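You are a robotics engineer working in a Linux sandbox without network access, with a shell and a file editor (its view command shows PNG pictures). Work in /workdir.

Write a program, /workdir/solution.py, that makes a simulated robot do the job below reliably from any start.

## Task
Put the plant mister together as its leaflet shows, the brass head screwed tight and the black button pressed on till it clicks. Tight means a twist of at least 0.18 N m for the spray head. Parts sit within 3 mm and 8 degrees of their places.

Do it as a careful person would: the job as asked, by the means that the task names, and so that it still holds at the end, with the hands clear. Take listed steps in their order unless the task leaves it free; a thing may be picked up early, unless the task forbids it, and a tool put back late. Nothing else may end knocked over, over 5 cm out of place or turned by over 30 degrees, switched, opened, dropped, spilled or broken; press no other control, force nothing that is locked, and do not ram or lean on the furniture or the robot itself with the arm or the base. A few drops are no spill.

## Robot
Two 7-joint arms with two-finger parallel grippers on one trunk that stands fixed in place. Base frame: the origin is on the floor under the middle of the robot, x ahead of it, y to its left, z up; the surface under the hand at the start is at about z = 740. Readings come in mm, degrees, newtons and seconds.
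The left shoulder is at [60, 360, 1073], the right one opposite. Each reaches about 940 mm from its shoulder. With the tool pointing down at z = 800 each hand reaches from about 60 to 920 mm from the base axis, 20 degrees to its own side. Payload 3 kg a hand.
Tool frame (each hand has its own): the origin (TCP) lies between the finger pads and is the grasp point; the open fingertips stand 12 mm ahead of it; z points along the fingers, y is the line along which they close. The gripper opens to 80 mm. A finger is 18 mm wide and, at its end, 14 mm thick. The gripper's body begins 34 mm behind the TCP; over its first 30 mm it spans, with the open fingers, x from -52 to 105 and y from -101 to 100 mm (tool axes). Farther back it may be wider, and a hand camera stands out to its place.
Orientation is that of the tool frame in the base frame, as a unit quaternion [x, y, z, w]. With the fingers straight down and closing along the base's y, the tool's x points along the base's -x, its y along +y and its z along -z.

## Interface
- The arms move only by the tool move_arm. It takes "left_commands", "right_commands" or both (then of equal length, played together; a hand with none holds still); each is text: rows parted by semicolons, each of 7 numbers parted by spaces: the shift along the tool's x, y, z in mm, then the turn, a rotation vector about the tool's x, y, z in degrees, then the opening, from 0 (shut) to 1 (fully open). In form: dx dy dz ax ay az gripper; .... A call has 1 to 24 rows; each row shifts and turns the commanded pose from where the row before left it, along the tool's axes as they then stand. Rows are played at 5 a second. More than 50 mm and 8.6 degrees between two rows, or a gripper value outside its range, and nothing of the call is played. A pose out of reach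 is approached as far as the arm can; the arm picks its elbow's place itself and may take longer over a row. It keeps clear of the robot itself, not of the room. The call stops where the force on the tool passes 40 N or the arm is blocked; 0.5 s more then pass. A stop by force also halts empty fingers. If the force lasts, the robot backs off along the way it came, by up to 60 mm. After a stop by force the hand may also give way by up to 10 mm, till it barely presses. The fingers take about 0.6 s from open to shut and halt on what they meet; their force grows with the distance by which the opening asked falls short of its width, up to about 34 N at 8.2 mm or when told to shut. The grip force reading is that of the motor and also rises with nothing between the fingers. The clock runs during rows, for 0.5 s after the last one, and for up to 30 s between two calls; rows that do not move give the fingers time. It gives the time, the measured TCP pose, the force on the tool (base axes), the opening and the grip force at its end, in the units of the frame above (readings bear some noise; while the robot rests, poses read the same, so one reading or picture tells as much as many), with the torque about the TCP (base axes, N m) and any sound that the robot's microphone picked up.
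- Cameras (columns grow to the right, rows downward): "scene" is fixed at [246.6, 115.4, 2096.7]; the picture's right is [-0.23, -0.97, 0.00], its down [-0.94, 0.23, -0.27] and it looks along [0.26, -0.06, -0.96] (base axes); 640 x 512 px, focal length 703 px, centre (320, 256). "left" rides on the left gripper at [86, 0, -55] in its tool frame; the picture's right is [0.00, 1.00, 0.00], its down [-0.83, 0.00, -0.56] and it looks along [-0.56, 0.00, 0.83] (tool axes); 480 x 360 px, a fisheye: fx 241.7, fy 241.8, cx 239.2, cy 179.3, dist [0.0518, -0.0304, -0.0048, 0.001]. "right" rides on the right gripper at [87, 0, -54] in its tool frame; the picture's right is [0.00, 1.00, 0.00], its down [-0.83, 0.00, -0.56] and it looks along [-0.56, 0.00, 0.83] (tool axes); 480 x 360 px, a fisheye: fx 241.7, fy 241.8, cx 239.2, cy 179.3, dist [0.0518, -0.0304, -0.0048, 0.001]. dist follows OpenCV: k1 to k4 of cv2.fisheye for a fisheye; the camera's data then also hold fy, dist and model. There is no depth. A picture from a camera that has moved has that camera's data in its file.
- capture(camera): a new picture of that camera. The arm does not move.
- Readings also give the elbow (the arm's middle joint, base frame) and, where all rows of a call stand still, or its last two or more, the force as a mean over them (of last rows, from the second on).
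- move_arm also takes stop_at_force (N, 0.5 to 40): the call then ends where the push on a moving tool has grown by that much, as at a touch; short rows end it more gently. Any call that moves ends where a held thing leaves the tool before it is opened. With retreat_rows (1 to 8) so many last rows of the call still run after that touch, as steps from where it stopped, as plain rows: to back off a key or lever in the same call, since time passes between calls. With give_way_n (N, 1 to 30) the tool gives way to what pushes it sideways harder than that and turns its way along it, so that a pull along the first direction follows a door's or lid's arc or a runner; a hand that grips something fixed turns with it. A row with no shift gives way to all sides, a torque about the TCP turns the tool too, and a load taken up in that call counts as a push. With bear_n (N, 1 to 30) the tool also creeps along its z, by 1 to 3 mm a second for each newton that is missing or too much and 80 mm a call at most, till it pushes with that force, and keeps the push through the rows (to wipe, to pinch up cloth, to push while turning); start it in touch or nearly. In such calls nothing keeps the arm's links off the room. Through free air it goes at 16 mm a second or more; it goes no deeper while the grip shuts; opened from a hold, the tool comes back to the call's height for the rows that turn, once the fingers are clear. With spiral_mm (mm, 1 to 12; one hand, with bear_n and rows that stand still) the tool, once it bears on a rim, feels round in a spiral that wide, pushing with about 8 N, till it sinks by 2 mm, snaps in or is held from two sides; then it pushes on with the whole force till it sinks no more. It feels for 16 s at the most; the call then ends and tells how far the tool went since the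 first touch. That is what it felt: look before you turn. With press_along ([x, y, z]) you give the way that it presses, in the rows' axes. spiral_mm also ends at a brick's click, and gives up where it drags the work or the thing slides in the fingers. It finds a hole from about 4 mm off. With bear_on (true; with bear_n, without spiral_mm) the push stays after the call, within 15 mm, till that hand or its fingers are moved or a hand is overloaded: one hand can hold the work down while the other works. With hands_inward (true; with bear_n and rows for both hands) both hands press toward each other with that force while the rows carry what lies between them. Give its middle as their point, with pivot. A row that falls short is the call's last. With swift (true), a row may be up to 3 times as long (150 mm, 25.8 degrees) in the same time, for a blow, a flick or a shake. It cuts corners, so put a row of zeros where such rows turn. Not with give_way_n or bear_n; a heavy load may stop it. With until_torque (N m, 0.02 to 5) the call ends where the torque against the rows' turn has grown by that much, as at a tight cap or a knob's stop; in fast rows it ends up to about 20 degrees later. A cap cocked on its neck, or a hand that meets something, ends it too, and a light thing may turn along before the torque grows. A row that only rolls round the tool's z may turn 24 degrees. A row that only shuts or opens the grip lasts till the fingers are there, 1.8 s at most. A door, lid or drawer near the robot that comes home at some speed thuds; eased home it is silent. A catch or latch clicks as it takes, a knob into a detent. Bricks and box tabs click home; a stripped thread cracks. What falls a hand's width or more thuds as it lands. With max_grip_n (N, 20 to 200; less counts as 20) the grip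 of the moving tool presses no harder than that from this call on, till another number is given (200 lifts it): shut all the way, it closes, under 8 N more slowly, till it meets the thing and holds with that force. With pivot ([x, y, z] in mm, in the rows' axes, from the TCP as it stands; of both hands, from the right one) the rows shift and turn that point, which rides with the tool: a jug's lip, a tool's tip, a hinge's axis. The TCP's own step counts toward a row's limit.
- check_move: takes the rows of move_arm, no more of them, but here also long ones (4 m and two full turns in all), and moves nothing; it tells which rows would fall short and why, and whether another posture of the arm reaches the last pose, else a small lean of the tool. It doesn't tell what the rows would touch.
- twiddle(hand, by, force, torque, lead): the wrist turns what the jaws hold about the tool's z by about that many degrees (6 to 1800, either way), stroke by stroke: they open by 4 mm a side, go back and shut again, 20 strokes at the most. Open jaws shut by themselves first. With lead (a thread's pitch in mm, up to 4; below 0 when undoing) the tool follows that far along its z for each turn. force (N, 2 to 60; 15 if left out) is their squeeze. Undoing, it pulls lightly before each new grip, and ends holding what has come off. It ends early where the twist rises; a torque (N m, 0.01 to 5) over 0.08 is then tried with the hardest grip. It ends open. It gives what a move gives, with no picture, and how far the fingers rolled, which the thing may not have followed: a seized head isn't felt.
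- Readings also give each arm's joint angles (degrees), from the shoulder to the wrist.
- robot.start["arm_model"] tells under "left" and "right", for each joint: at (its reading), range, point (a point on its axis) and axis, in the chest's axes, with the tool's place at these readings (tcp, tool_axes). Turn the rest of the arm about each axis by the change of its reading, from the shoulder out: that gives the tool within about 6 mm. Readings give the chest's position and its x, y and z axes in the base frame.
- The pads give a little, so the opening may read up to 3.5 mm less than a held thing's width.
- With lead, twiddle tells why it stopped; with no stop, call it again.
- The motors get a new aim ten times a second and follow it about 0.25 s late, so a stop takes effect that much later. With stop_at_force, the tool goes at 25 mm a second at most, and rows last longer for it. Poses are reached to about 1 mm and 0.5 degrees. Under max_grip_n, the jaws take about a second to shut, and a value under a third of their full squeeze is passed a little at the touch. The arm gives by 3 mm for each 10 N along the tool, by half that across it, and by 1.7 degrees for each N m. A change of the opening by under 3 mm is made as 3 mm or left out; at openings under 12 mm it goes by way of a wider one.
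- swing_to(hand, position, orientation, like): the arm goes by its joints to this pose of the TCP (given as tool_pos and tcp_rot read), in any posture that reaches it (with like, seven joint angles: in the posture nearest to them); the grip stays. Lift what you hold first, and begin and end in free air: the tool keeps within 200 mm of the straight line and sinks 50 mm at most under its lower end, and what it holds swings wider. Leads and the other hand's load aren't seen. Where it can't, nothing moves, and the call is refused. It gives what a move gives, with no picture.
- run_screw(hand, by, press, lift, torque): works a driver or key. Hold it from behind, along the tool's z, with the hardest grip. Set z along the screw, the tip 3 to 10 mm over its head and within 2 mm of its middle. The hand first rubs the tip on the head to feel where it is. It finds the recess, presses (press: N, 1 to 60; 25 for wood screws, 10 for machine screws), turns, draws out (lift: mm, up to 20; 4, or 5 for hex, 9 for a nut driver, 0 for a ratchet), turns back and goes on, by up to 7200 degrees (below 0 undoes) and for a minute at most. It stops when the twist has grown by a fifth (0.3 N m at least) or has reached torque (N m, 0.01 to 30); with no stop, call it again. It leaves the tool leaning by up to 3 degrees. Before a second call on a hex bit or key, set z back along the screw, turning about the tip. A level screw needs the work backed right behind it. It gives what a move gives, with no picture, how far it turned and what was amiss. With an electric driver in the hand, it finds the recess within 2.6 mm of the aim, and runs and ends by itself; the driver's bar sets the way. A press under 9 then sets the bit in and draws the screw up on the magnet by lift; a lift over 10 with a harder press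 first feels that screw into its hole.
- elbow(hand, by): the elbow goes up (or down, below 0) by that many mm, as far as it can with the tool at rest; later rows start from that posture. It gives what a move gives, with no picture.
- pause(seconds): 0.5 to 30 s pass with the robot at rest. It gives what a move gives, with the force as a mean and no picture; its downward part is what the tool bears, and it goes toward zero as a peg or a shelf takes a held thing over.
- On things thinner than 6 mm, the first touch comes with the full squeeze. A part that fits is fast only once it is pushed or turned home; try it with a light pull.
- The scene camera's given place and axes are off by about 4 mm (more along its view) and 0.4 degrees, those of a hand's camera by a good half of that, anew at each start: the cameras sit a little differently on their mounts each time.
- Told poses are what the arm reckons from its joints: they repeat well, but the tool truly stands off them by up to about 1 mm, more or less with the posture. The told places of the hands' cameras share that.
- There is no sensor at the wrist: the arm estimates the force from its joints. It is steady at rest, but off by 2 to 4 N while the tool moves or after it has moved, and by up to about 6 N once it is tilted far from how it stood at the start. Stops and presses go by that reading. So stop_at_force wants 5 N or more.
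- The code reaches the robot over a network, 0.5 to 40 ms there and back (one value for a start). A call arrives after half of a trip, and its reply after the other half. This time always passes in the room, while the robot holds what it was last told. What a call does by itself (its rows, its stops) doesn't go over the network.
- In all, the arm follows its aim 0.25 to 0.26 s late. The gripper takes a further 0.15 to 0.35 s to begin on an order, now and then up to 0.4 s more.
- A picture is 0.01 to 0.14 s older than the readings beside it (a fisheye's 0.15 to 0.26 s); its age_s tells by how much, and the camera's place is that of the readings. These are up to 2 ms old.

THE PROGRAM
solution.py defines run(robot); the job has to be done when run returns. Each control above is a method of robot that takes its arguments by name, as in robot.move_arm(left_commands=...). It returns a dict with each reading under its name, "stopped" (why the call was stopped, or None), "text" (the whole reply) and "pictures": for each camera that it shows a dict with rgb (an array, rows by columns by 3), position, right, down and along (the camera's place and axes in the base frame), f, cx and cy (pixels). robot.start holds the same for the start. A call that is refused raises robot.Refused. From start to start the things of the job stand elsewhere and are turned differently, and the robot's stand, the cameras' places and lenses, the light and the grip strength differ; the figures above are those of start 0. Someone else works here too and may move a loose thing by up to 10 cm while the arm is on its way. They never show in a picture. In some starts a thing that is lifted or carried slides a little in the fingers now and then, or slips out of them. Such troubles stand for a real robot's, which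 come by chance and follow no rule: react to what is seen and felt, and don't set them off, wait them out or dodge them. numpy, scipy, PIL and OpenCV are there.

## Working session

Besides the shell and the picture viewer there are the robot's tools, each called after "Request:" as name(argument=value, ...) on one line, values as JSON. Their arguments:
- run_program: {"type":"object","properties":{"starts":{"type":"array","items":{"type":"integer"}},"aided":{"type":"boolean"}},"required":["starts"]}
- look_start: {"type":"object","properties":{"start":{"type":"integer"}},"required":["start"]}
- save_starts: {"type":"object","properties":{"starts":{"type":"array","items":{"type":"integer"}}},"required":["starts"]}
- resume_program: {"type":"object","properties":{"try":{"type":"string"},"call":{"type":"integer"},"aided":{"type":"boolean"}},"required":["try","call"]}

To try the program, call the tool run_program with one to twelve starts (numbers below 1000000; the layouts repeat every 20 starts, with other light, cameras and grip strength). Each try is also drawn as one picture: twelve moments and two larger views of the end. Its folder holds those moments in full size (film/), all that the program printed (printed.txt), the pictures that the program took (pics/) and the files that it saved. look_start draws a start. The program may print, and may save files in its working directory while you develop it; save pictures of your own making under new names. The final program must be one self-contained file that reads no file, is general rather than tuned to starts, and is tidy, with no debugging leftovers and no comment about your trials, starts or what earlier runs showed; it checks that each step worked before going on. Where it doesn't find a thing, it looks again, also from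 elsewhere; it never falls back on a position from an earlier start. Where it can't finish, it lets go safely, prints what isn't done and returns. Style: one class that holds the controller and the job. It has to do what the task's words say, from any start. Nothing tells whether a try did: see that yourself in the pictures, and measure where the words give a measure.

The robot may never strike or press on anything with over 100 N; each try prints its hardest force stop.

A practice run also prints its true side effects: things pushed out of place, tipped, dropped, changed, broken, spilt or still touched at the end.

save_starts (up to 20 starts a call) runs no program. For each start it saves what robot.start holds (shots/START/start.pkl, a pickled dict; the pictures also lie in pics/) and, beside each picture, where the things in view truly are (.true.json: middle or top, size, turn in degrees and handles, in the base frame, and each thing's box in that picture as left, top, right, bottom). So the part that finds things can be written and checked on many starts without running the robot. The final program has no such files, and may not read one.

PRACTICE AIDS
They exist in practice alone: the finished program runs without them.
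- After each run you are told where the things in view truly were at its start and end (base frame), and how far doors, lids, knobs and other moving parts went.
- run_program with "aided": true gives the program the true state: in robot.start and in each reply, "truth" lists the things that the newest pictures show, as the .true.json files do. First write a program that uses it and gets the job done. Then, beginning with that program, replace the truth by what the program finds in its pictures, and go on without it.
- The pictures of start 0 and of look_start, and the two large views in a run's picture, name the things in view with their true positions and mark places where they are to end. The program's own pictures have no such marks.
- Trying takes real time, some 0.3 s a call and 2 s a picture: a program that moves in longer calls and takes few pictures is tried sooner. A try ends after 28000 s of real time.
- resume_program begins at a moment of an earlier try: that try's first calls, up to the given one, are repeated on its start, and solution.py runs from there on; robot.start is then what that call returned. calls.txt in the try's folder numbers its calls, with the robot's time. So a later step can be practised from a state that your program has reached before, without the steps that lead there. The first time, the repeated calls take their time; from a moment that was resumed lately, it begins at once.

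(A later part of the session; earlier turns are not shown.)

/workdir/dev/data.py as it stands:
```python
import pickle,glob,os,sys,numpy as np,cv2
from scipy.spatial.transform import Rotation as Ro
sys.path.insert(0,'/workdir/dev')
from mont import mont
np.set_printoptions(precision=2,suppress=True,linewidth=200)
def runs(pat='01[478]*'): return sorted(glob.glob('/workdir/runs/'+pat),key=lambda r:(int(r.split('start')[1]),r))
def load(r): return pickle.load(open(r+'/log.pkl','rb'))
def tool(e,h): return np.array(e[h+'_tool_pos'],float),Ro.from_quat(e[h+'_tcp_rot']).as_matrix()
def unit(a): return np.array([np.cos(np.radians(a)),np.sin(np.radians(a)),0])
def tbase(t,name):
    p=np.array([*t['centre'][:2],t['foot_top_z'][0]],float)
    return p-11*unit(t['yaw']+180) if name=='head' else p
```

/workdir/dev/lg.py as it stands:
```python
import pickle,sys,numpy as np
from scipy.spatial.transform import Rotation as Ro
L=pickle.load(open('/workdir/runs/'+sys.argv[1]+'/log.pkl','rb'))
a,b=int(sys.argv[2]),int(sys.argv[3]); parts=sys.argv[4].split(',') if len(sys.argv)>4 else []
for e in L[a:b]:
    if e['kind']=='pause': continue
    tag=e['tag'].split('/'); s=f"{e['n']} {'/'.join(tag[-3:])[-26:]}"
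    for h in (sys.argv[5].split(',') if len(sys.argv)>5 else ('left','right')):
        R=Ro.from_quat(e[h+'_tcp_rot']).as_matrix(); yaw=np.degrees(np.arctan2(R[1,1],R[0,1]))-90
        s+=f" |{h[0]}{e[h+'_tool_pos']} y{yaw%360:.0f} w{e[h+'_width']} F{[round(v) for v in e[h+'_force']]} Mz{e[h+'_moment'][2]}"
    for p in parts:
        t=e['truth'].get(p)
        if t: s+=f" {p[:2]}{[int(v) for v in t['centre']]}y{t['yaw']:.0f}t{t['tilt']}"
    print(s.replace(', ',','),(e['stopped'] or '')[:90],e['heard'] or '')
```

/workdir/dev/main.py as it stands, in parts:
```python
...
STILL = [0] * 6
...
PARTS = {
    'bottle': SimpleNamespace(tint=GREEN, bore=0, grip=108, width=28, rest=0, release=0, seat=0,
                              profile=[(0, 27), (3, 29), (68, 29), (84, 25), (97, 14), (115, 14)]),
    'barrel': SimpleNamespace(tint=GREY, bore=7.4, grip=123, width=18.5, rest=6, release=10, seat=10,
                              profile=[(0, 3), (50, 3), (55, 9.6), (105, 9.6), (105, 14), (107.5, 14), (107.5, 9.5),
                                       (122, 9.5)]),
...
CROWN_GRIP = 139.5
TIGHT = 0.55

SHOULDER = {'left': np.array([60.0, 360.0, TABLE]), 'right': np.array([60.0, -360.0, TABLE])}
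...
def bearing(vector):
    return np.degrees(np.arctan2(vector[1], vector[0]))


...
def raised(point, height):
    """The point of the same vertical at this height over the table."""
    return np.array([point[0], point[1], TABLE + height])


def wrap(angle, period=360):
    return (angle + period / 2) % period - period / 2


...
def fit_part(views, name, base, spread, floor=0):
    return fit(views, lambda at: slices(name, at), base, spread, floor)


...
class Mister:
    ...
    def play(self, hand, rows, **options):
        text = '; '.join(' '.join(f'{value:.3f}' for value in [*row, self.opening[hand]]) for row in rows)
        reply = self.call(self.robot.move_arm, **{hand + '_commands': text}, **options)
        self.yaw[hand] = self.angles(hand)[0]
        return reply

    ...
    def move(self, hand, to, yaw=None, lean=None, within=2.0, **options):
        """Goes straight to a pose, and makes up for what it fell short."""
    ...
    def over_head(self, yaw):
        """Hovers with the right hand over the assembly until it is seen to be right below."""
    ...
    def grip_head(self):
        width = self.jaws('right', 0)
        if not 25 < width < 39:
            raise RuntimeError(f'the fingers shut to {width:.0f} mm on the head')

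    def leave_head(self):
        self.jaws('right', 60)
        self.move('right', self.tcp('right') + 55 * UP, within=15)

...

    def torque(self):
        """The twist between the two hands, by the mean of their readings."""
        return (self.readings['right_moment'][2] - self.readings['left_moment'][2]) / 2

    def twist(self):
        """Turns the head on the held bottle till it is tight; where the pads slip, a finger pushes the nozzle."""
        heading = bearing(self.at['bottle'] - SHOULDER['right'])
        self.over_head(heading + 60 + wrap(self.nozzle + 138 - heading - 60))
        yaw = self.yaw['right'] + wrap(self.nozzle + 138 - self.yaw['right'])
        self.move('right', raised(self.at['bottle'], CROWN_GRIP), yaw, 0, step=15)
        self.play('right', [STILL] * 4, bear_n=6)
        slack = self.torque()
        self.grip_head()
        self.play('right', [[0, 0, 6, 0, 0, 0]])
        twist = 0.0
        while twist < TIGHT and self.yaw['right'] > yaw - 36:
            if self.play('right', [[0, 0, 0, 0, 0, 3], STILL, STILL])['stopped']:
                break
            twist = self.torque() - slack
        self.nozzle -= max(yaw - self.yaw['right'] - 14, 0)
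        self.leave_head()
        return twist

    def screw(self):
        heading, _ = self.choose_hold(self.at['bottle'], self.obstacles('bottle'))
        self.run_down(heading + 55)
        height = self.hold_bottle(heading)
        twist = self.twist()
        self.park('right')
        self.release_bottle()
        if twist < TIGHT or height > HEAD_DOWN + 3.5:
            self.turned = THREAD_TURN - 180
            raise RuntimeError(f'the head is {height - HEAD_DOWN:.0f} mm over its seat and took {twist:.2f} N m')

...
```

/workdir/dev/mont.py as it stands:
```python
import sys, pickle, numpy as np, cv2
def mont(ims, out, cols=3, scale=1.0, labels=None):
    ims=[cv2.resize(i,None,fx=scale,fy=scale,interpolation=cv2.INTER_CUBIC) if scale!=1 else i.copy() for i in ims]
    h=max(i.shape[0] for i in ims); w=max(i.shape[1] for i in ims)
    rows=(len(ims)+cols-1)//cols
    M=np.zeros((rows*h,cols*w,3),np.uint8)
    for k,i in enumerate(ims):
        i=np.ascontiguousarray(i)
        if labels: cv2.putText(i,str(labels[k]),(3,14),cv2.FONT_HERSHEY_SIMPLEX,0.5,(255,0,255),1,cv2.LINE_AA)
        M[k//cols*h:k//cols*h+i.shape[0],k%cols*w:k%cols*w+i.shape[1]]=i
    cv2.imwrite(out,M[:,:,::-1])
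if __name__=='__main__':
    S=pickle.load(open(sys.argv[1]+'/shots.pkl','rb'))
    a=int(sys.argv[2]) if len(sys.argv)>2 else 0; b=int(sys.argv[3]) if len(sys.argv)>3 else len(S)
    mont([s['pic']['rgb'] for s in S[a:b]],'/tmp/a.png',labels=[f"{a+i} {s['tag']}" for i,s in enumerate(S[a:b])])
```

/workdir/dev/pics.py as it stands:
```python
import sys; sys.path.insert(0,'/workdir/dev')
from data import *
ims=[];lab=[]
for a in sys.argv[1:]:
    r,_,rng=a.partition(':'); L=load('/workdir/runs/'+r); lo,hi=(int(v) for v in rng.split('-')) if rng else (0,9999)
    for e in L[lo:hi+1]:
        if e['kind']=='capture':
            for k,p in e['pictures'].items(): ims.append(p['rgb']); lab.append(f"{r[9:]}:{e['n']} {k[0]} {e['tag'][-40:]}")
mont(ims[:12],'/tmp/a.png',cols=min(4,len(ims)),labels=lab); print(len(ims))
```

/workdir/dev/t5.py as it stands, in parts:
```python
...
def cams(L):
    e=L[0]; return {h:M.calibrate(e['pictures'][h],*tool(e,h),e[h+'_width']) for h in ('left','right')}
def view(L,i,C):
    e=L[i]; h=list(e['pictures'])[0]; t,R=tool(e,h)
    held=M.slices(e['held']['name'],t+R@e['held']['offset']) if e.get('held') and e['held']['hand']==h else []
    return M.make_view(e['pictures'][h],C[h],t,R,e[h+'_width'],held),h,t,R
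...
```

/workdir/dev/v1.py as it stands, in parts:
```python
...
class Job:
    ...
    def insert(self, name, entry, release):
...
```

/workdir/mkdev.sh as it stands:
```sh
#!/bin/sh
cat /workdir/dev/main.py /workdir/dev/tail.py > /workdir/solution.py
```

```bash
cd /workdir
python - <<'E'
s=open('dev/main.py').read()
a=s.index("    def torque(self):"); b=s.index("    def screw(self):")
s=s[:a]+'''    def twist(self):
        """Turns the head on the held bottle, and gives the highest torque that the holding hand felt.

        Where the pads slip, a finger comes to push the nozzle; the palm on the plunger keeps the head centred.
        """
        heading = bearing(self.at['bottle'] - SHOULDER['right'])
        self.over_head(heading + 60 + wrap(self.nozzle + 138 - heading - 60))
        yaw = self.yaw['right'] + wrap(self.nozzle + 138 - self.yaw['right'])
        self.move('right', raised(self.at['bottle'], CROWN_GRIP), yaw, 0, step=15)
        slack = [self.readings['left_moment'][2], self.play('right', [STILL] * 4, bear_n=6)['left_moment'][2]]
        self.grip_head()
        reply = self.play('right', [[0, 0, 6, 0, 0, 0]])
        felt, twist = 0.0, 0.0
        while twist < FIRM and self.yaw['right'] > yaw - 36 and not reply['stopped']:
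            reply = self.play('right', [[0, 0, 0, 0, 0, 3], STILL, STILL])
            before, felt = felt, np.mean(slack) - reply['left_moment'][2]
            twist = max(twist, (before + felt) / 2)
        self.nozzle -= min(yaw - self.yaw['right'], 8 if twist > TIGHT else 36)
        self.leave_head()
        return twist

'''+s[b:]
s=s.replace("TIGHT = 0.55","TIGHT, FIRM = 0.28, 0.5  # N m: the twist that is accepted, and the one that is aimed at")
open('dev/main.py','w').write(s)
E
./mkdev.sh
```

```text
(no output)
```

Request:
run_program(starts=[12,13,14,15,16,17,18,19], aided=true)

```text
start 12: the program ran to its end; ended at 376 s after 283 calls; force stops 0; side effects: none; picture: runs/026_start12/film.png
truly, at the start (base frame, mm): mister bottle middle [563.0, 17.0, 797.0], turned 175.0 degrees; pump barrel middle [757.0, 162.0, 807.0], turned -90.0 degrees; pump spring middle [756.0, 113.0, 788.0], turned -90.0 degrees; pump plunger middle [755.0, 63.0, 793.0], turned -90.0 degrees; spray head middle [607.0, -97.0, 756.0], turned 12.0 degrees; thumb button middle [617.0, -174.0, 748.0], turned 175.0 degrees; corner post middle [537.0, -410.0, 819.0], turned 0.0 degrees; corner post middle [537.0, -460.0, 819.0], turned -90.0 degrees; clear pane middle [687.0, -419.0, 803.0], turned 0.0 degrees; corner post middle [537.0, -510.0, 819.0], turned -90.0 degrees; clear pane middle [687.0, -463.0, 803.0], turned 0.0 degrees; pump parts holder middle [756.0, 113.0, 761.0], turned -90.0 degrees; clear pane middle [687.0, -507.0, 803.0], turned 0.0 degrees; post holder middle [537.0, -485.0, 753.0], turned -90.0 degrees; corner post middle [537.0, -560.0, 819.0], turned 180.0 degrees
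truly, at the end (base frame, mm): mister bottle middle [571.0, 26.0, 797.0], turned -63.0 degrees; pump plunger middle [571.0, 26.0, 881.0], turned 27.0 degrees; spray head middle [582.0, 23.0, 861.0], turned 168.0 degrees; thumb button middle [571.0, 26.0, 911.0], turned -175.0 degrees; corner post middle [537.0, -460.0, 819.0], turned -90.0 degrees; corner post middle [537.0, -510.0, 819.0], turned -90.0 degrees; corner post middle [537.0, -410.0, 819.0], turned 0.0 degrees; corner post middle [537.0, -560.0, 819.0], turned 180.0 degrees; post holder middle [537.0, -485.0, 753.0], turned -90.0 degrees; clear pane middle [687.0, -463.0, 803.0], turned 0.0 degrees; clear pane middle [687.0, -507.0, 803.0], turned 0.0 degrees; clear pane middle [687.0, -419.0, 803.0], turned 0.0 degrees; clear pane middle [687.0, -551.0, 803.0], turned 0.0 degrees; pane holder middle [687.0, -485.0, 753.0], turned -90.0 degrees
Trying again: the right hand was stopped: stopped in row 10 (right hand): the held thing left the tool; the commanded pose is now the measured one.
The mister is put together.

start 13: the program ran to its end; ended at 350 s after 269 calls; force stops 0; side effects: none; picture: runs/026_start13/film.png
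truly, at the start (base frame, mm): mister bottle middle [611.0, -92.0, 797.0], turned 124.0 degrees; pump barrel middle [780.0, 151.0, 807.0], turned -109.0 degrees; pump spring middle [763.0, 105.0, 788.0], turned -109.0 degrees; pump plunger middle [747.0, 57.0, 793.0], turned -109.0 degrees; spray head middle [786.0, -256.0, 756.0], turned 15.0 degrees; thumb button middle [774.0, -132.0, 748.0], turned 98.0 degrees; pump parts holder middle [763.0, 105.0, 761.0], turned -109.0 degrees; corner post middle [587.0, -460.0, 819.0], turned 0.0 degrees; mister leaflet middle [971.0, -5.0, 873.0], turned -85.0 degrees; corner post middle [587.0, -510.0, 819.0], turned -90.0 degrees; clear pane middle [737.0, -469.0, 803.0], turned 0.0 degrees; corner post middle [587.0, -560.0, 819.0], turned -90.0 degrees; clear pane middle [737.0, -513.0, 803.0], turned 0.0 degrees
truly, at the end (base frame, mm): mister bottle middle [611.0, -91.0, 797.0], turned -84.0 degrees; pump plunger middle [611.0, -91.0, 881.0], turned 21.0 degrees; spray head middle [621.0, -94.0, 861.0], turned 160.0 degrees; thumb button middle [611.0, -91.0, 911.0], turned 103.0 degrees; corner post middle [587.0, -460.0, 819.0], turned 0.0 degrees; corner post middle [587.0, -510.0, 819.0], turned -90.0 degrees; corner post middle [587.0, -560.0, 819.0], turned -90.0 degrees; corner post middle [587.0, -610.0, 819.0], turned 180.0 degrees; post holder middle [587.0, -535.0, 753.0], turned -90.0 degrees; clear pane middle [737.0, -469.0, 803.0], turned 0.0 degrees; clear pane middle [737.0, -513.0, 803.0], turned 0.0 degrees; clear pane middle [737.0, -557.0, 803.0], turned 0.0 degrees
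The mister is put together.

start 14: the program ran to its end; ended at 363 s after 273 calls; force stops 0; side effects: none; picture: runs/026_start14/film.png
truly, at the start (base frame, mm): mister bottle middle [537.0, -45.0, 797.0], turned 9.0 degrees; pump barrel middle [724.0, 162.0, 807.0], turned -78.0 degrees; pump spring middle [732.0, 114.0, 788.0], turned -78.0 degrees; pump plunger middle [742.0, 65.0, 793.0], turned -78.0 degrees; spray head middle [595.0, -218.0, 756.0], turned 157.0 degrees; thumb button middle [630.0, -56.0, 748.0], turned 60.0 degrees; corner post middle [587.0, -410.0, 819.0], turned 0.0 degrees; corner post middle [587.0, -460.0, 819.0], turned -90.0 degrees; corner post middle [587.0, -510.0, 819.0], turned -90.0 degrees; pump parts holder middle [732.0, 114.0, 761.0], turned -78.0 degrees; corner post middle [587.0, -560.0, 819.0], turned -180.0 degrees; post holder middle [587.0, -485.0, 753.0], turned -90.0 degrees; clear pane middle [737.0, -419.0, 803.0], turned 0.0 degrees; clear pane middle [737.0, -463.0, 803.0], turned 0.0 degrees; clear pane middle [737.0, -507.0, 803.0], turned 0.0 degrees
truly, at the end (base frame, mm): mister bottle middle [542.0, -43.0, 797.0], turned 5.0 degrees; pump plunger middle [543.0, -43.0, 881.0], turned -99.0 degrees; spray head middle [552.0, -48.0, 861.0], turned 154.0 degrees; thumb button middle [543.0, -43.0, 911.0], turned 49.0 degrees; corner post middle [587.0, -460.0, 819.0], turned -90.0 degrees; corner post middle [587.0, -510.0, 819.0], turned -90.0 degrees; corner post middle [587.0, -410.0, 819.0], turned 0.0 degrees; corner post middle [587.0, -560.0, 819.0], turned -180.0 degrees; post holder middle [587.0, -485.0, 753.0], turned -90.0 degrees; clear pane middle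 [737.0, -463.0, 803.0], turned 0.0 degrees; clear pane middle [737.0, -507.0, 803.0], turned 0.0 degrees; clear pane middle [737.0, -419.0, 803.0], turned 0.0 degrees; clear pane middle [737.0, -551.0, 803.0], turned 0.0 degrees
The mister is put together.

start 15: the program ran to its end; ended at 363 s after 283 calls; force stops 0; side effects: none; picture: runs/026_start15/film.png
truly, at the start (base frame, mm): mister bottle middle [689.0, -19.0, 797.0], turned -167.0 degrees; pump barrel middle [524.0, 114.0, 807.0], turned -61.0 degrees; pump spring middle [546.0, 70.0, 788.0], turned -61.0 degrees; pump plunger middle [570.0, 26.0, 793.0], turned -61.0 degrees; spray head middle [638.0, -122.0, 756.0], turned 43.0 degrees; thumb button middle [689.0, -265.0, 748.0], turned 136.0 degrees; corner post middle [487.0, -510.0, 819.0], turned 0.0 degrees; clear pane middle [637.0, -519.0, 803.0], turned 0.0 degrees; corner post middle [487.0, -560.0, 819.0], turned -90.0 degrees; clear pane middle [637.0, -563.0, 803.0], turned 0.0 degrees; pump parts holder middle [546.0, 70.0, 761.0], turned -61.0 degrees; corner post middle [487.0, -610.0, 819.0], turned -90.0 degrees; clear pane middle [637.0, -607.0, 803.0], turned 0.0 degrees; post holder middle [487.0, -585.0, 753.0], turned -90.0 degrees; pane holder middle [637.0, -585.0, 753.0], turned -90.0 degrees; corner post middle [487.0, -660.0, 819.0], turned 180.0 degrees
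truly, at the end (base frame, mm): mister bottle middle [694.0, -9.0, 797.0], turned -25.0 degrees; pump plunger middle [694.0, -8.0, 881.0], turned 4.0 degrees; spray head middle [704.0, -14.0, 861.0], turned 155.0 degrees; thumb button middle [694.0, -8.0, 911.0], turned 147.0 degrees; corner post middle [487.0, -510.0, 819.0], turned 0.0 degrees; corner post middle [487.0, -560.0, 819.0], turned -90.0 degrees; corner post middle [487.0, -610.0, 819.0], turned -90.0 degrees; corner post middle [487.0, -660.0, 819.0], turned 180.0 degrees; post holder middle [487.0, -585.0, 753.0], turned -90.0 degrees; clear pane middle [637.0, -519.0, 803.0], turned 0.0 degrees; clear pane middle [637.0, -563.0, 803.0], turned 0.0 degrees; clear pane middle [637.0, -607.0, 803.0], turned 0.0 degrees; clear pane middle [637.0, -651.0, 803.0], turned 0.0 degrees; pane holder middle [637.0, -585.0, 753.0], turned -90.0 degrees
Trying again: the right hand was stopped: stopped in row 3 (right hand): the held thing left the tool; the commanded pose is now the measured one.
The mister is put together.

start 16: the program ran to its end; ended at 365 s after 286 calls; force stops 0; side effects: none; picture: runs/026_start16/film.png
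truly, at the start (base frame, mm): mister bottle middle [641.0, -79.0, 797.0], turned 94.0 degrees; pump barrel middle [608.0, 119.0, 807.0], turned -71.0 degrees; pump spring middle [622.0, 72.0, 788.0], turned -71.0 degrees; pump plunger middle [638.0, 25.0, 793.0], turned -71.0 degrees; spray head middle [562.0, -169.0, 756.0], turned -2.0 degrees; thumb button middle [668.0, -194.0, 748.0], turned -159.0 degrees; corner post middle [537.0, -460.0, 819.0], turned 0.0 degrees; corner post middle [537.0, -510.0, 819.0], turned -90.0 degrees; pump parts holder middle [622.0, 72.0, 761.0], turned -71.0 degrees; clear pane middle [687.0, -469.0, 803.0], turned 0.0 degrees; corner post middle [537.0, -560.0, 819.0], turned -90.0 degrees; post holder middle [537.0, -535.0, 753.0], turned -90.0 degrees; clear pane middle [687.0, -513.0, 803.0], turned 0.0 degrees; mister leaflet middle [855.0, 4.0, 873.0], turned -88.0 degrees; corner post middle [537.0, -610.0, 819.0], turned -180.0 degrees
truly, at the end (base frame, mm): mister bottle middle [522.0, -34.0, 797.0], turned -116.0 degrees; pump plunger middle [522.0, -33.0, 881.0], turned 58.0 degrees; spray head middle [532.0, -39.0, 861.0], turned 155.0 degrees; thumb button middle [522.0, -33.0, 911.0], turned -147.0 degrees; corner post middle [537.0, -460.0, 819.0], turned 0.0 degrees; corner post middle [537.0, -510.0, 819.0], turned -90.0 degrees; corner post middle [537.0, -560.0, 819.0], turned -90.0 degrees; corner post middle [537.0, -610.0, 819.0], turned -180.0 degrees; post holder middle [537.0, -535.0, 753.0], turned -90.0 degrees; clear pane middle [687.0, -469.0, 803.0], turned 0.0 degrees; clear pane middle [687.0, -513.0, 803.0], turned 0.0 degrees; clear pane middle [687.0, -557.0, 803.0], turned 0.0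 degrees; clear pane middle [687.0, -601.0, 803.0], turned 0.0 degrees; pane holder middle [687.0, -535.0, 753.0], turned -90.0 degrees
The mister is put together.

start 17: the program ran to its end; ended at 346 s after 260 calls; force stops 0; side effects: none; picture: runs/026_start17/film.png
truly, at the start (base frame, mm): mister bottle middle [630.0, 21.0, 797.0], turned 145.0 degrees; pump barrel middle [666.0, 222.0, 807.0], turned -90.0 degrees; pump spring middle [665.0, 173.0, 788.0], turned -90.0 degrees; pump plunger middle [665.0, 123.0, 793.0], turned -90.0 degrees; spray head middle [591.0, -155.0, 756.0], turned 54.0 degrees; thumb button middle [555.0, -4.0, 748.0], turned 27.0 degrees; clear pane middle [637.0, -419.0, 803.0], turned 0.0 degrees; corner post middle [487.0, -410.0, 819.0], turned 0.0 degrees; clear pane middle [637.0, -463.0, 803.0], turned 0.0 degrees; pump parts holder middle [665.0, 173.0, 761.0], turned -90.0 degrees; mister leaflet middle [876.0, -19.0, 873.0], turned -87.0 degrees; corner post middle [487.0, -460.0, 819.0], turned -90.0 degrees; clear pane middle [637.0, -507.0, 803.0], turned 0.0 degrees; corner post middle [487.0, -510.0, 819.0], turned -90.0 degrees; pane holder middle [637.0, -485.0, 753.0], turned -90.0 degrees; clear pane middle [637.0, -551.0, 803.0], turned 0.0 degrees
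truly, at the end (base frame, mm): mister bottle middle [632.0, 25.0, 797.0], turned -62.0 degrees; pump plunger middle [632.0, 25.0, 881.0], turned 28.0 degrees; spray head middle [642.0, 22.0, 861.0], turned 162.0 degrees; thumb button middle [632.0, 25.0, 911.0], turned 23.0 degrees; corner post middle [487.0, -460.0, 819.0], turned -90.0 degrees; corner post middle [487.0, -510.0, 819.0], turned -90.0 degrees; corner post middle [487.0, -410.0, 819.0], turned 0.0 degrees; corner post middle [487.0, -560.0, 819.0], turned -180.0 degrees; post holder middle [487.0, -485.0, 753.0], turned -90.0 degrees; clear pane middle [637.0, -463.0, 803.0], turned 0.0 degrees; clear pane middle [637.0, -507.0, 803.0], turned 0.0 degrees; clear pane middle [637.0, -419.0, 803.0], turned 0.0 degrees; clear pane middle [637.0, -551.0, 803.0], turned 0.0 degrees; pane holder middle [637.0, -485.0, 753.0], turned -90.0 degrees
The mister is put together.

start 18: the program ran to its end; ended at 369 s after 286 calls; force stops 0; side effects: none; picture: runs/026_start18/film.png
truly, at the start (base frame, mm): mister bottle middle [699.0, 241.0, 797.0], turned -89.0 degrees; pump barrel middle [602.0, 214.0, 807.0], turned -87.0 degrees; pump spring middle [603.0, 165.0, 788.0], turned -87.0 degrees; pump plunger middle [605.0, 115.0, 793.0], turned -87.0 degrees; spray head middle [641.0, 47.0, 756.0], turned 1.0 degrees; thumb button middle [703.0, -295.0, 748.0], turned 118.0 degrees; pump parts holder middle [603.0, 165.0, 761.0], turned -87.0 degrees; corner post middle [537.0, -410.0, 819.0], turned 0.0 degrees
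truly, at the end (base frame, mm): mister bottle middle [521.0, -25.0, 797.0], turned 37.0 degrees; pump plunger middle [522.0, -25.0, 881.0], turned 52.0 degrees; spray head middle [532.0, -30.0, 861.0], turned 157.0 degrees; thumb button middle [522.0, -25.0, 911.0], turned 136.0 degrees; corner post middle [537.0, -460.0, 819.0], turned -90.0 degrees; corner post middle [537.0, -510.0, 819.0], turned -90.0 degrees; corner post middle [537.0, -410.0, 819.0], turned 0.0 degrees; corner post middle [537.0, -560.0, 819.0], turned -180.0 degrees; post holder middle [537.0, -485.0, 753.0], turned -90.0 degrees; clear pane middle [687.0, -463.0, 803.0], turned 0.0 degrees; clear pane middle [687.0, -507.0, 803.0], turned 0.0 degrees; clear pane middle [687.0, -419.0, 803.0], turned 0.0 degrees; clear pane middle [687.0, -551.0, 803.0], turned 0.0 degrees; pane holder middle [687.0, -485.0, 753.0], turned -90.0 degrees
The mister is put together.

start 19: the program ran to its end; ended at 477 s after 350 calls; force stops 1, the hardest at 40 N; side effects: none; picture: runs/026_start19/film.png
truly, at the start (base frame, mm): mister bottle middle [701.0, -335.0, 797.0], turned 27.0 degrees; pump barrel middle [665.0, 38.0, 807.0], turned -72.0 degrees; pump spring middle [678.0, -9.0, 788.0], turned -72.0 degrees; pump plunger middle [694.0, -57.0, 793.0], turned -72.0 degrees; spray head middle [773.0, 71.0, 756.0], turned 100.0 degrees; thumb button middle [683.0, -183.0, 748.0], turned 83.0 degrees; corner post middle [587.0, -460.0, 819.0], turned 0.0 degrees; corner post middle [587.0, -510.0, 819.0], turned -90.0 degrees; corner post middle [587.0, -560.0, 819.0], turned -90.0 degrees; corner post middle [587.0, -610.0, 819.0], turned 180.0 degrees; post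 holder middle [587.0, -535.0, 753.0], turned -90.0 degrees; clear pane middle [737.0, -469.0, 803.0], turned 0.0 degrees; pump parts holder middle [678.0, -9.0, 761.0], turned -72.0 degrees; clear pane middle [737.0, -513.0, 803.0], turned 0.0 degrees; clear pane middle [737.0, -557.0, 803.0], turned 0.0 degrees; pane holder middle [737.0, -535.0, 753.0], turned -90.0 degrees
truly, at the end (base frame, mm): mister bottle middle [551.0, -176.0, 797.0], turned 61.0 degrees; pump plunger middle [552.0, -176.0, 881.0], turned -137.0 degrees; spray head middle [560.0, -183.0, 861.0], turned 141.0 degrees; thumb button middle [552.0, -176.0, 911.0], turned 57.0 degrees; corner post middle [587.0, -460.0, 819.0], turned 0.0 degrees; corner post middle [587.0, -510.0, 819.0], turned -90.0 degrees; corner post middle [587.0, -560.0, 819.0], turned -90.0 degrees; corner post middle [587.0, -610.0, 819.0], turned 180.0 degrees; post holder middle [587.0, -535.0, 753.0], turned -90.0 degrees; clear pane middle [737.0, -469.0, 803.0], turned 0.0 degrees; clear pane middle [737.0, -513.0, 803.0], turned 0.0 degrees; clear pane middle [737.0, -557.0, 803.0], turned 0.0 degrees
Trying again: the left hand was stopped: stopped in row 1 (left hand): the force on the tool passed its limit at 40 N (the readings are from after the stop); the commanded pose is now the measured one.
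Trying again: the left hand was stopped: stopped in row 3 (left hand): the force on the tool changed by as much as was asked; the commanded pose now lies on the row's line, as far along as the tool got.
The mister is put together.
```

```bash
cd /workdir && cp dev/main.py dev/main_026.py; grep -h -E "twist|hold" runs/026_*/dev.txt | cut -c1-120; cat > dev/summ.py <<'E'
import sys,glob,re,numpy as np,collections
S=collections.defaultdict(list)
for f in sorted(glob.glob('/workdir/runs/'+sys.argv[1]+'/dev.txt')):
    for l in open(f):
        w=l.split(); vs=[np.array(v.split(),float) for v in re.findall(r'\[([^\]]*)\]',l)] if w and w[1] in('pick','aim','over') else []
        if not w: continue
        if w[1]=='pick': S['pick '+w[3]].append(vs[0][:2])
        if w[1]=='aim': S['aim '+w[2]].append(np.r_[vs[0],vs[1],vs[0][0]-vs[1][0],vs[0][1]-vs[1][1]])
        if w[1]=='over': S['over'].append(np.r_[vs[0][:2],float(w[7])])
        if w[1]=='lowered': S['stops '+w[2]].append([int(w[-1])])
        if w[1]=='sits': S['sits '+w[2]].append([float(w[4]),float(w[5])])
np.set_printoptions(precision=1,suppress=True,linewidth=200)
for k,v in sorted(S.items()):
    v=np.array(v); print(k,len(v),'mean',v.mean(0),'min',v.min(0).round(2),'max',v.max(0))
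E
python dev/summ.py '02[46]*'; python - <<'E'
import sys; sys.path.insert(0,'dev')
from data import *
for r in runs('02[46]*'):
    L=load(r)
    for e in L:
        if e['stopped']: print(r[14:],e['n'],e['tag'][-50:],e['stopped'][:70], e['held'] and e['held']['name'])
E
```

```text
226 hold -63 height 106.2 w 57.4
247 twist 0.53 calls 21 head went 5.0 grip 43.3 h 105.0
211 hold -69 height 107.4 w 55.9
234 twist 0.53 calls 23 head went 5.0 grip 33.4 h 105.0
214 hold -70 height 105.5 w 57.6
239 twist 0.32 calls 25 head went 5.0 grip 22.5 h 105.0
231 hold -76 height 106.2 w 56.6
248 twist 0.66 calls 17 head went 5.0 grip 41.7 h 105.0
226 hold -71 height 106.5 w 55.7
251 twist 0.4 calls 25 head went 8.0 grip 37.2 h 105.0
204 hold -66 height 106.9 w 57.3
225 twist 0.6 calls 21 head went 8.0 grip 37.5 h 105.0
231 hold -70 height 105.7 w 55.8
253 twist 0.52 calls 22 head went 9.0 grip 39.8 h 105.0
290 hold -78 height 105.6 w 57.4
315 twist 0.46 calls 25 head went 8.0 grip 25.3 h 105.0
aim barrel 18 mean [ 0.  -0.1 -1.5 -0.3 -0.5  1.5  0.2] min [-1.7 -1.1 -3.2 -1.3 -1.2 -0.1 -1.8] max [ 1.3  1.3 -0.2  1.   0.1  3.7  1.4]
aim button 18 mean [ 0.6 -0.3 -0.4 -0.1  0.1  1.  -0.3] min [-0.8 -1.3 -1.7 -1.5 -0.4 -0.4 -1.3] max [1.7 1.  1.3 1.2 0.6 2.2 1. ]
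aim head 18 mean [-0.4 -0.3 -0.1  0.  -0.2 -0.3 -0.3] min [-1.6 -2.3 -1.3 -0.9 -0.7 -1.7 -1.9] max [1.4 2.2 1.5 0.8 0.5 0.5 1.8]
aim plunger 18 mean [-0.8  0.2  0.4  0.2 -0.1 -1.2 -0. ] min [-2.3 -1.2 -1.8 -0.8 -0.8 -2.1 -1.1] max [0.4 1.8 2.1 1.5 0.6 0.5 1.4]
aim spring 18 mean [-0.2  0.2  1.6  0.1 -0.1 -1.9  0.1] min [-1.5 -0.9  0.1 -1.  -0.5 -3.2 -1.2] max [ 1.3  1.4  2.6  1.1  0.4 -0.7  1.4]
over 205 mean [-0.2 -0.1 -0.4] min [-2.  -1.6 -5. ] max [1.3 1.1 4. ]
pick barrel 19 mean [-1.2 -0.1] min [-2.5 -1.9] max [0.3 2. ]
pick bottle 9 mean [-0.8  0.2] min [-2.2 -0.6] max [0.2 1.6]
pick button 18 mean [-0.4  0.1] min [-1.5 -1.6] max [1.2 1.2]
pick head 18 mean [-0.   0.1] min [-2.  -1.7] max [1.5 0.9]
pick plunger 18 mean [0.5 0.2] min [-1.2 -0.9] max [2.1 1.1]
pick spring 18 mean [1.7 0.3] min [ 0.  -0.9] max [2.8 1.1]
sits barrel 18 mean [0.7 0.8] min [0.5 0.3] max [0.8 2.6]
sits button 18 mean [0.9 1.4] min [0.7 0.8] max [1.  2.1]
sits head 29 mean [0.6 1. ] min [0.5 0.1] max [0.7 1.9]
sits plunger 20 mean [1.  0.8] min [0.9 0.2] max [1.  1.5]
stops barrel 18 mean [0.] min [0] max [0]
stops button 18 mean [0.] min [0] max [0]
stops head 18 mean [0.] min [0] max [0]
stops plunger 18 mean [0.] min [0] max [0]
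stops spring 18 mean [0.] min [0] max [0]
026_start12 189 screw/run_down/roll stopped in row 10 (right hand): the held thing left the tool; the comm None
026_start15 25 fit_on/aim/carry/move/glide stopped in row 3 (right hand): the held thing left the tool; the comma barrel
026_start19 28 fit_on/stand_bottle/set_down/glide stopped in row 6 (right hand): the force on the tool changed by as muc bottle
026_start19 110 fit_on/pick/pick/move/glide stopped in row 1 (left hand): the force on the tool passed its limit a None
026_start19 143 fit_on/pick/pick/move/glide stopped in row 3 (left hand): the force on the tool changed by as much None
```

```bash
cd /workdir && python dev/lg.py 026_start15 21 30 barrel right | cut -c1-150; python dev/lg.py 026_start19 104 112 head left | cut -c1-150;python dev/lg.py 026_start19 140 145 head left | cut -c1-150; python dev/lg.py 026_start19 172 178 head left | cut -c1-150; python dev/pics.py 026_start19:100-112 026_start19:134-143 026_start19:165-180 026_start15:15-45
```

```text
21 pick/reach_for/look |r[524.1,113.3,913.7] y21 w44.1 F[-1,1,1] Mz-0.1 ba[524,114,807]y-61t2  
22 pick/move/glide |r[524.5,115.0,889.1] y20 w44.1 F[-2,0,-2] Mz-0.14 ba[524,114,807]y-61t2  
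23 pick/move/glide |r[525.4,113.4,868.9] y21 w44.1 F[-2,0,0] Mz-0.08 ba[524,114,807]y-61t2  
24 pick/pick/jaws |r[525.1,114.0,869.0] y21 w18.2 F[-1,-1,0] Mz-0.08 ba[524,114,807]y-62t2  
25 carry/move/glide |r[524.7,113.8,933.1] y21 w0.0 F[-1,0,-1] Mz-0.1 ba[523,114,807]y-67t1 stopped in row 3 (right hand): the held thing left the tool
26 clear_hands/jaws |r[524.8,113.7,932.7] y21 w30.0 F[-1,0,-1] Mz-0.08 ba[523,114,807]y-67t1  
27 travel/move/glide |r[524.1,114.2,1010.7] y21 w30.0 F[-1,0,0] Mz-0.04 ba[523,114,807]y-67t1  
28 travel/move/glide |r[381.0,-480.8,1049.4] y0 w30.0 F[-2,1,-1] Mz-0.15 ba[523,114,807]y-67t1  
29 clear_hands/jaws |r[380.8,-480.8,1049.2] y0 w30.0 F[-2,0,-2] Mz-0.15 ba[523,114,807]y-67t1  
104 reach_for/move/glide |l[771.3,81.2,1009.1] y289 w62.2 F[2,1,1] Mz-0.19 he[773,71,756]y100t0  
106 pick/reach_for/look |l[771.3,81.3,1009.2] y289 w62.2 F[2,0,1] Mz-0.19 he[773,71,756]y100t0  
107 reach_for/move/glide |l[772.2,82.5,804.8] y289 w62.2 F[0,-2,0] Mz-0.13 he[773,71,756]y100t0  
109 pick/reach_for/look |l[772.3,82.6,804.7] y289 w62.2 F[1,-1,1] Mz-0.03 he[773,71,756]y100t0  
110 pick/move/glide |l[772.2,82.3,793.3] y289 w62.2 F[0,-1,0] Mz-0.11 he[773,71,756]y100t0 stopped in row 1 (left hand): the force on the tool passed 
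111 clear_hands/jaws |l[772.1,82.5,793.1] y289 w62.2 F[1,-1,0] Mz-0.12 he[773,71,756]y100t0  
140 pick/reach_for/look |l[771.4,83.4,804.9] y289 w62.2 F[-1,-1,0] Mz-0.17 he[773,71,756]y100t0  
141 pick/move/glide |l[770.9,82.5,781.4] y289 w62.2 F[-1,0,0] Mz-0.03 he[773,71,756]y100t0  
142 pick/move/glide |l[771.0,82.6,780.2] y289 w62.2 F[-1,0,2] Mz-0.02 he[773,71,756]y100t0  
143 pick/move/glide |l[770.6,82.8,763.3] y289 w62.2 F[-1,-1,1] Mz0.0 he[773,71,756]y100t0 stopped in row 3 (left hand): the force on the tool changed 
144 clear_hands/jaws |l[770.7,82.7,763.6] y289 w62.2 F[-1,0,1] Mz-0.15 he[773,71,756]y100t0  
172 pick/move/glide |l[771.2,82.4,760.7] y299 w62.2 F[2,0,1] Mz-0.16 he[773,71,756]y100t0  
173 pick/pick/jaws |l[771.7,82.8,759.8] y299 w37.0 F[0,-1,1] Mz-0.17 he[774,71,756]y100t0  
174 carry/move/glide |l[770.6,82.9,972.4] y299 w37.0 F[0,0,-2] Mz-0.23 he[773,71,969]y100t0  
175 carry/move/glide |l[538.6,-181.0,974.2] y335 w37.0 F[0,0,-1] Mz-0.15 he[547,-189,970]y137t0  
177 fit_on/aim/look |l[538.5,-181.5,973.5] y335 w37.0 F[0,0,-1] Mz-0.1 he[547,-190,970]y137t1  
14
```

View /tmp/a.png

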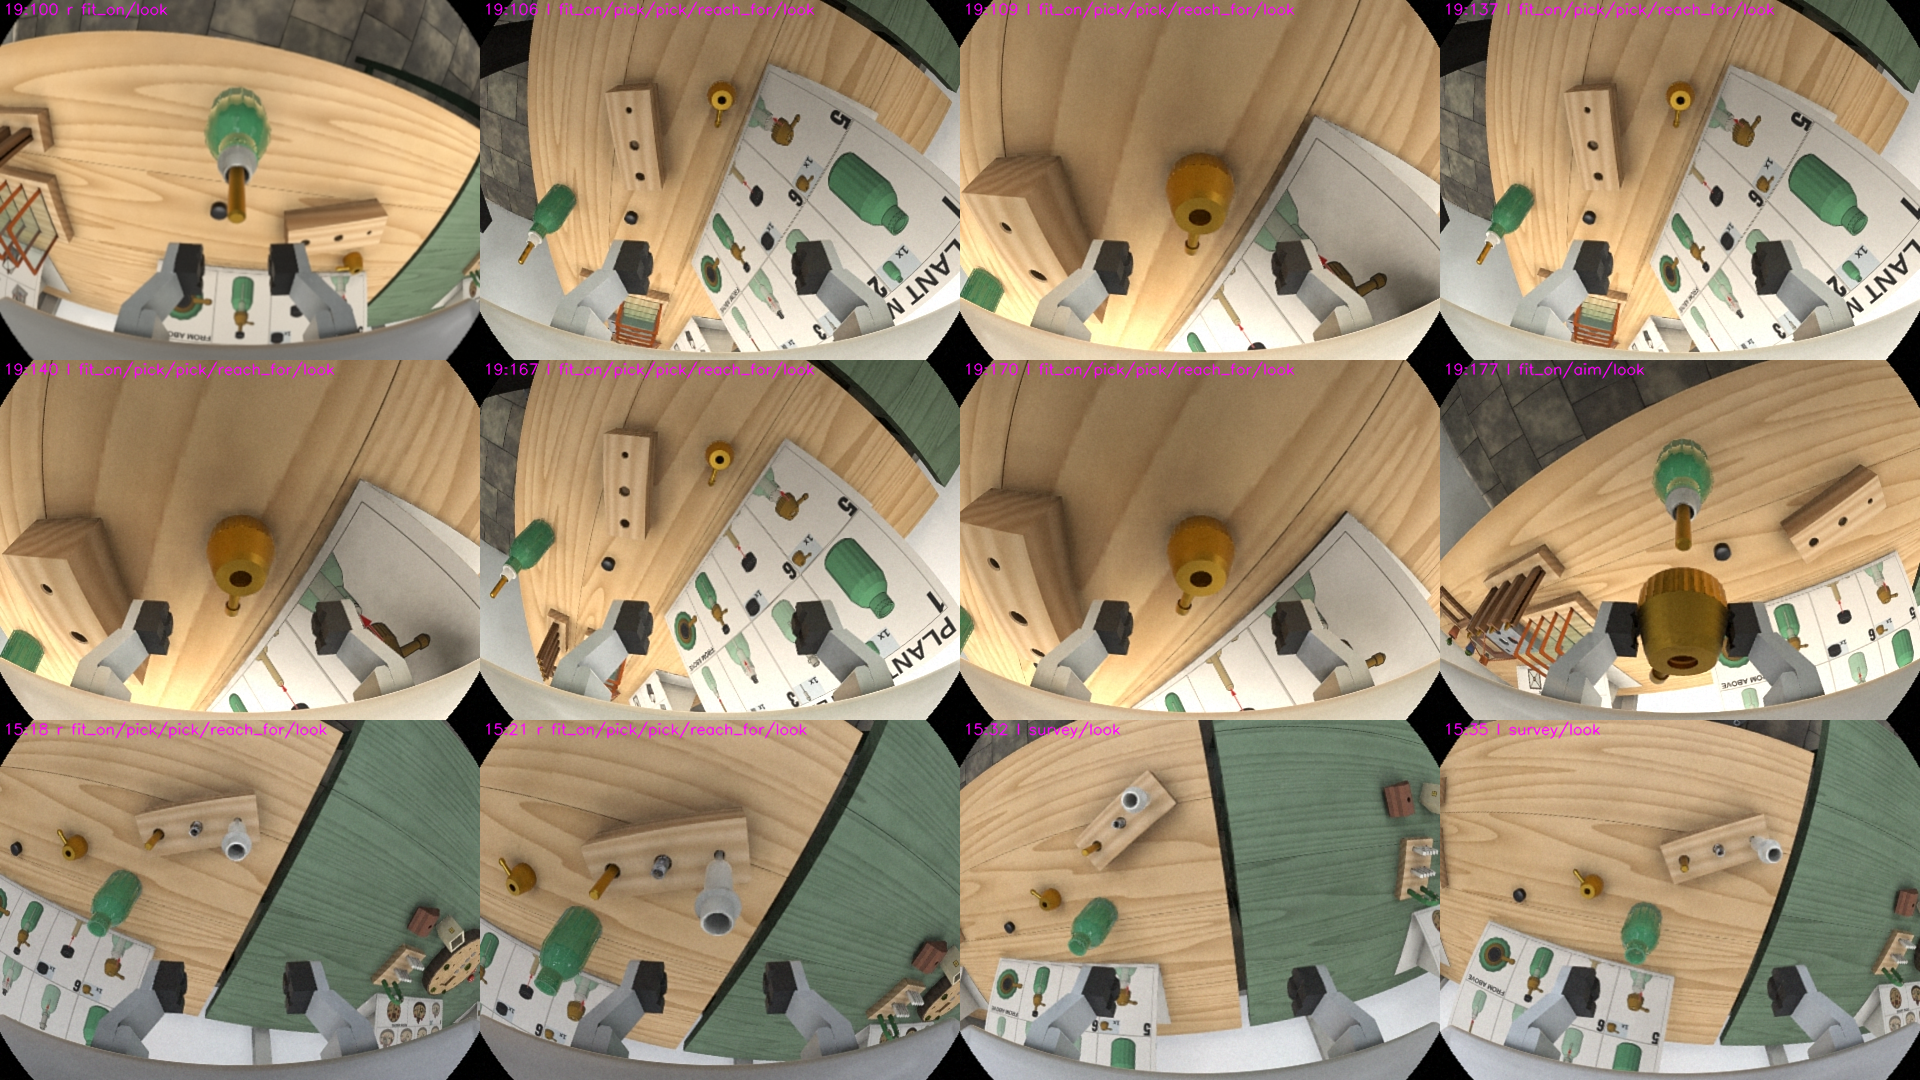

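```bash
cd /workdir
cat > dev/t12.py <<'E'
from t5 import *
D=[]
for r in runs('02[46]*'):
    L=load(r); C=cams(L)
    for i,e in enumerate(L):
        if e['kind']=='capture' and 'reach_for' in e['tag'] and tool(e,list(e['pictures'])[0])[0][2]<960:
            name=[n for n in M.PARTS if n not in e['stack']][0]
            if name in M.RACKED and 'stand_bottle' not in e['tag']: D.append((name,e,*view(L,i,C)))
def ev(name,profile,bore=None):
    M.PARTS[name].profile=profile
    if bore: M.PARTS[name].bore=bore
    E=[];S=[]
    for n,e,v,h,t,R in D:
        if n==name:
            b,s=M.fit_part([v],n,e['at'][n],(15,15,0),46); E.append((R.T@(b-tbase(e['truth'][n],n)))[:2]); S.append(s)
    print(name,profile[-2:],bore,'mean',np.mean(E,0),'sd',np.std(E,0),'score',np.mean(S).round(2),np.min(S).round(2))
for top,r in ((32,5.7),(31,5.7),(30,5.7),(30,6),(29,5.7)): ev('spring',[(0,r),(top,r)])
p=M.PARTS['barrel'].profile
for d,b in ((0,7.4),(1,7.4),(0,6.8),(1,7)): ev('barrel',[(h+d*(h>0),r) for h,r in p],b)
E
cd dev; python t12.py; python pics.py 026_start12:15-75
```

```text
spring [(0, 5.7), (32, 5.7)] None mean [1.55 0.32] sd [0.6  0.49] score 0.81 0.65
spring [(0, 5.7), (31, 5.7)] None mean [0.68 0.41] sd [0.59 0.5 ] score 0.79 0.64
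spring [(0, 5.7), (30, 5.7)] None mean [-0.27  0.42] sd [0.57 0.53] score 0.78 0.64
spring [(0, 6), (30, 6)] None mean [-0.03  0.29] sd [0.58 0.47] score 0.83 0.68
spring [(0, 5.7), (29, 5.7)] None mean [-1.25  0.54] sd [0.61 0.56] score 0.76 0.6
barrel [(107.5, 9.5), (122, 9.5)] 7.4 mean [-1.16 -0.34] sd [0.72 0.66] score 0.65 0.45
barrel [(108.5, 9.5), (123, 9.5)] 7.4 mean [-0.35 -0.34] sd [0.69 0.65] score 0.65 0.45
barrel [(107.5, 9.5), (122, 9.5)] 6.8 mean [-0.96 -0.31] sd [0.77 0.66] score 0.67 0.48
barrel [(108.5, 9.5), (123, 9.5)] 7 mean [-0.23 -0.31] sd [0.71 0.65] score 0.66 0.47
10
```

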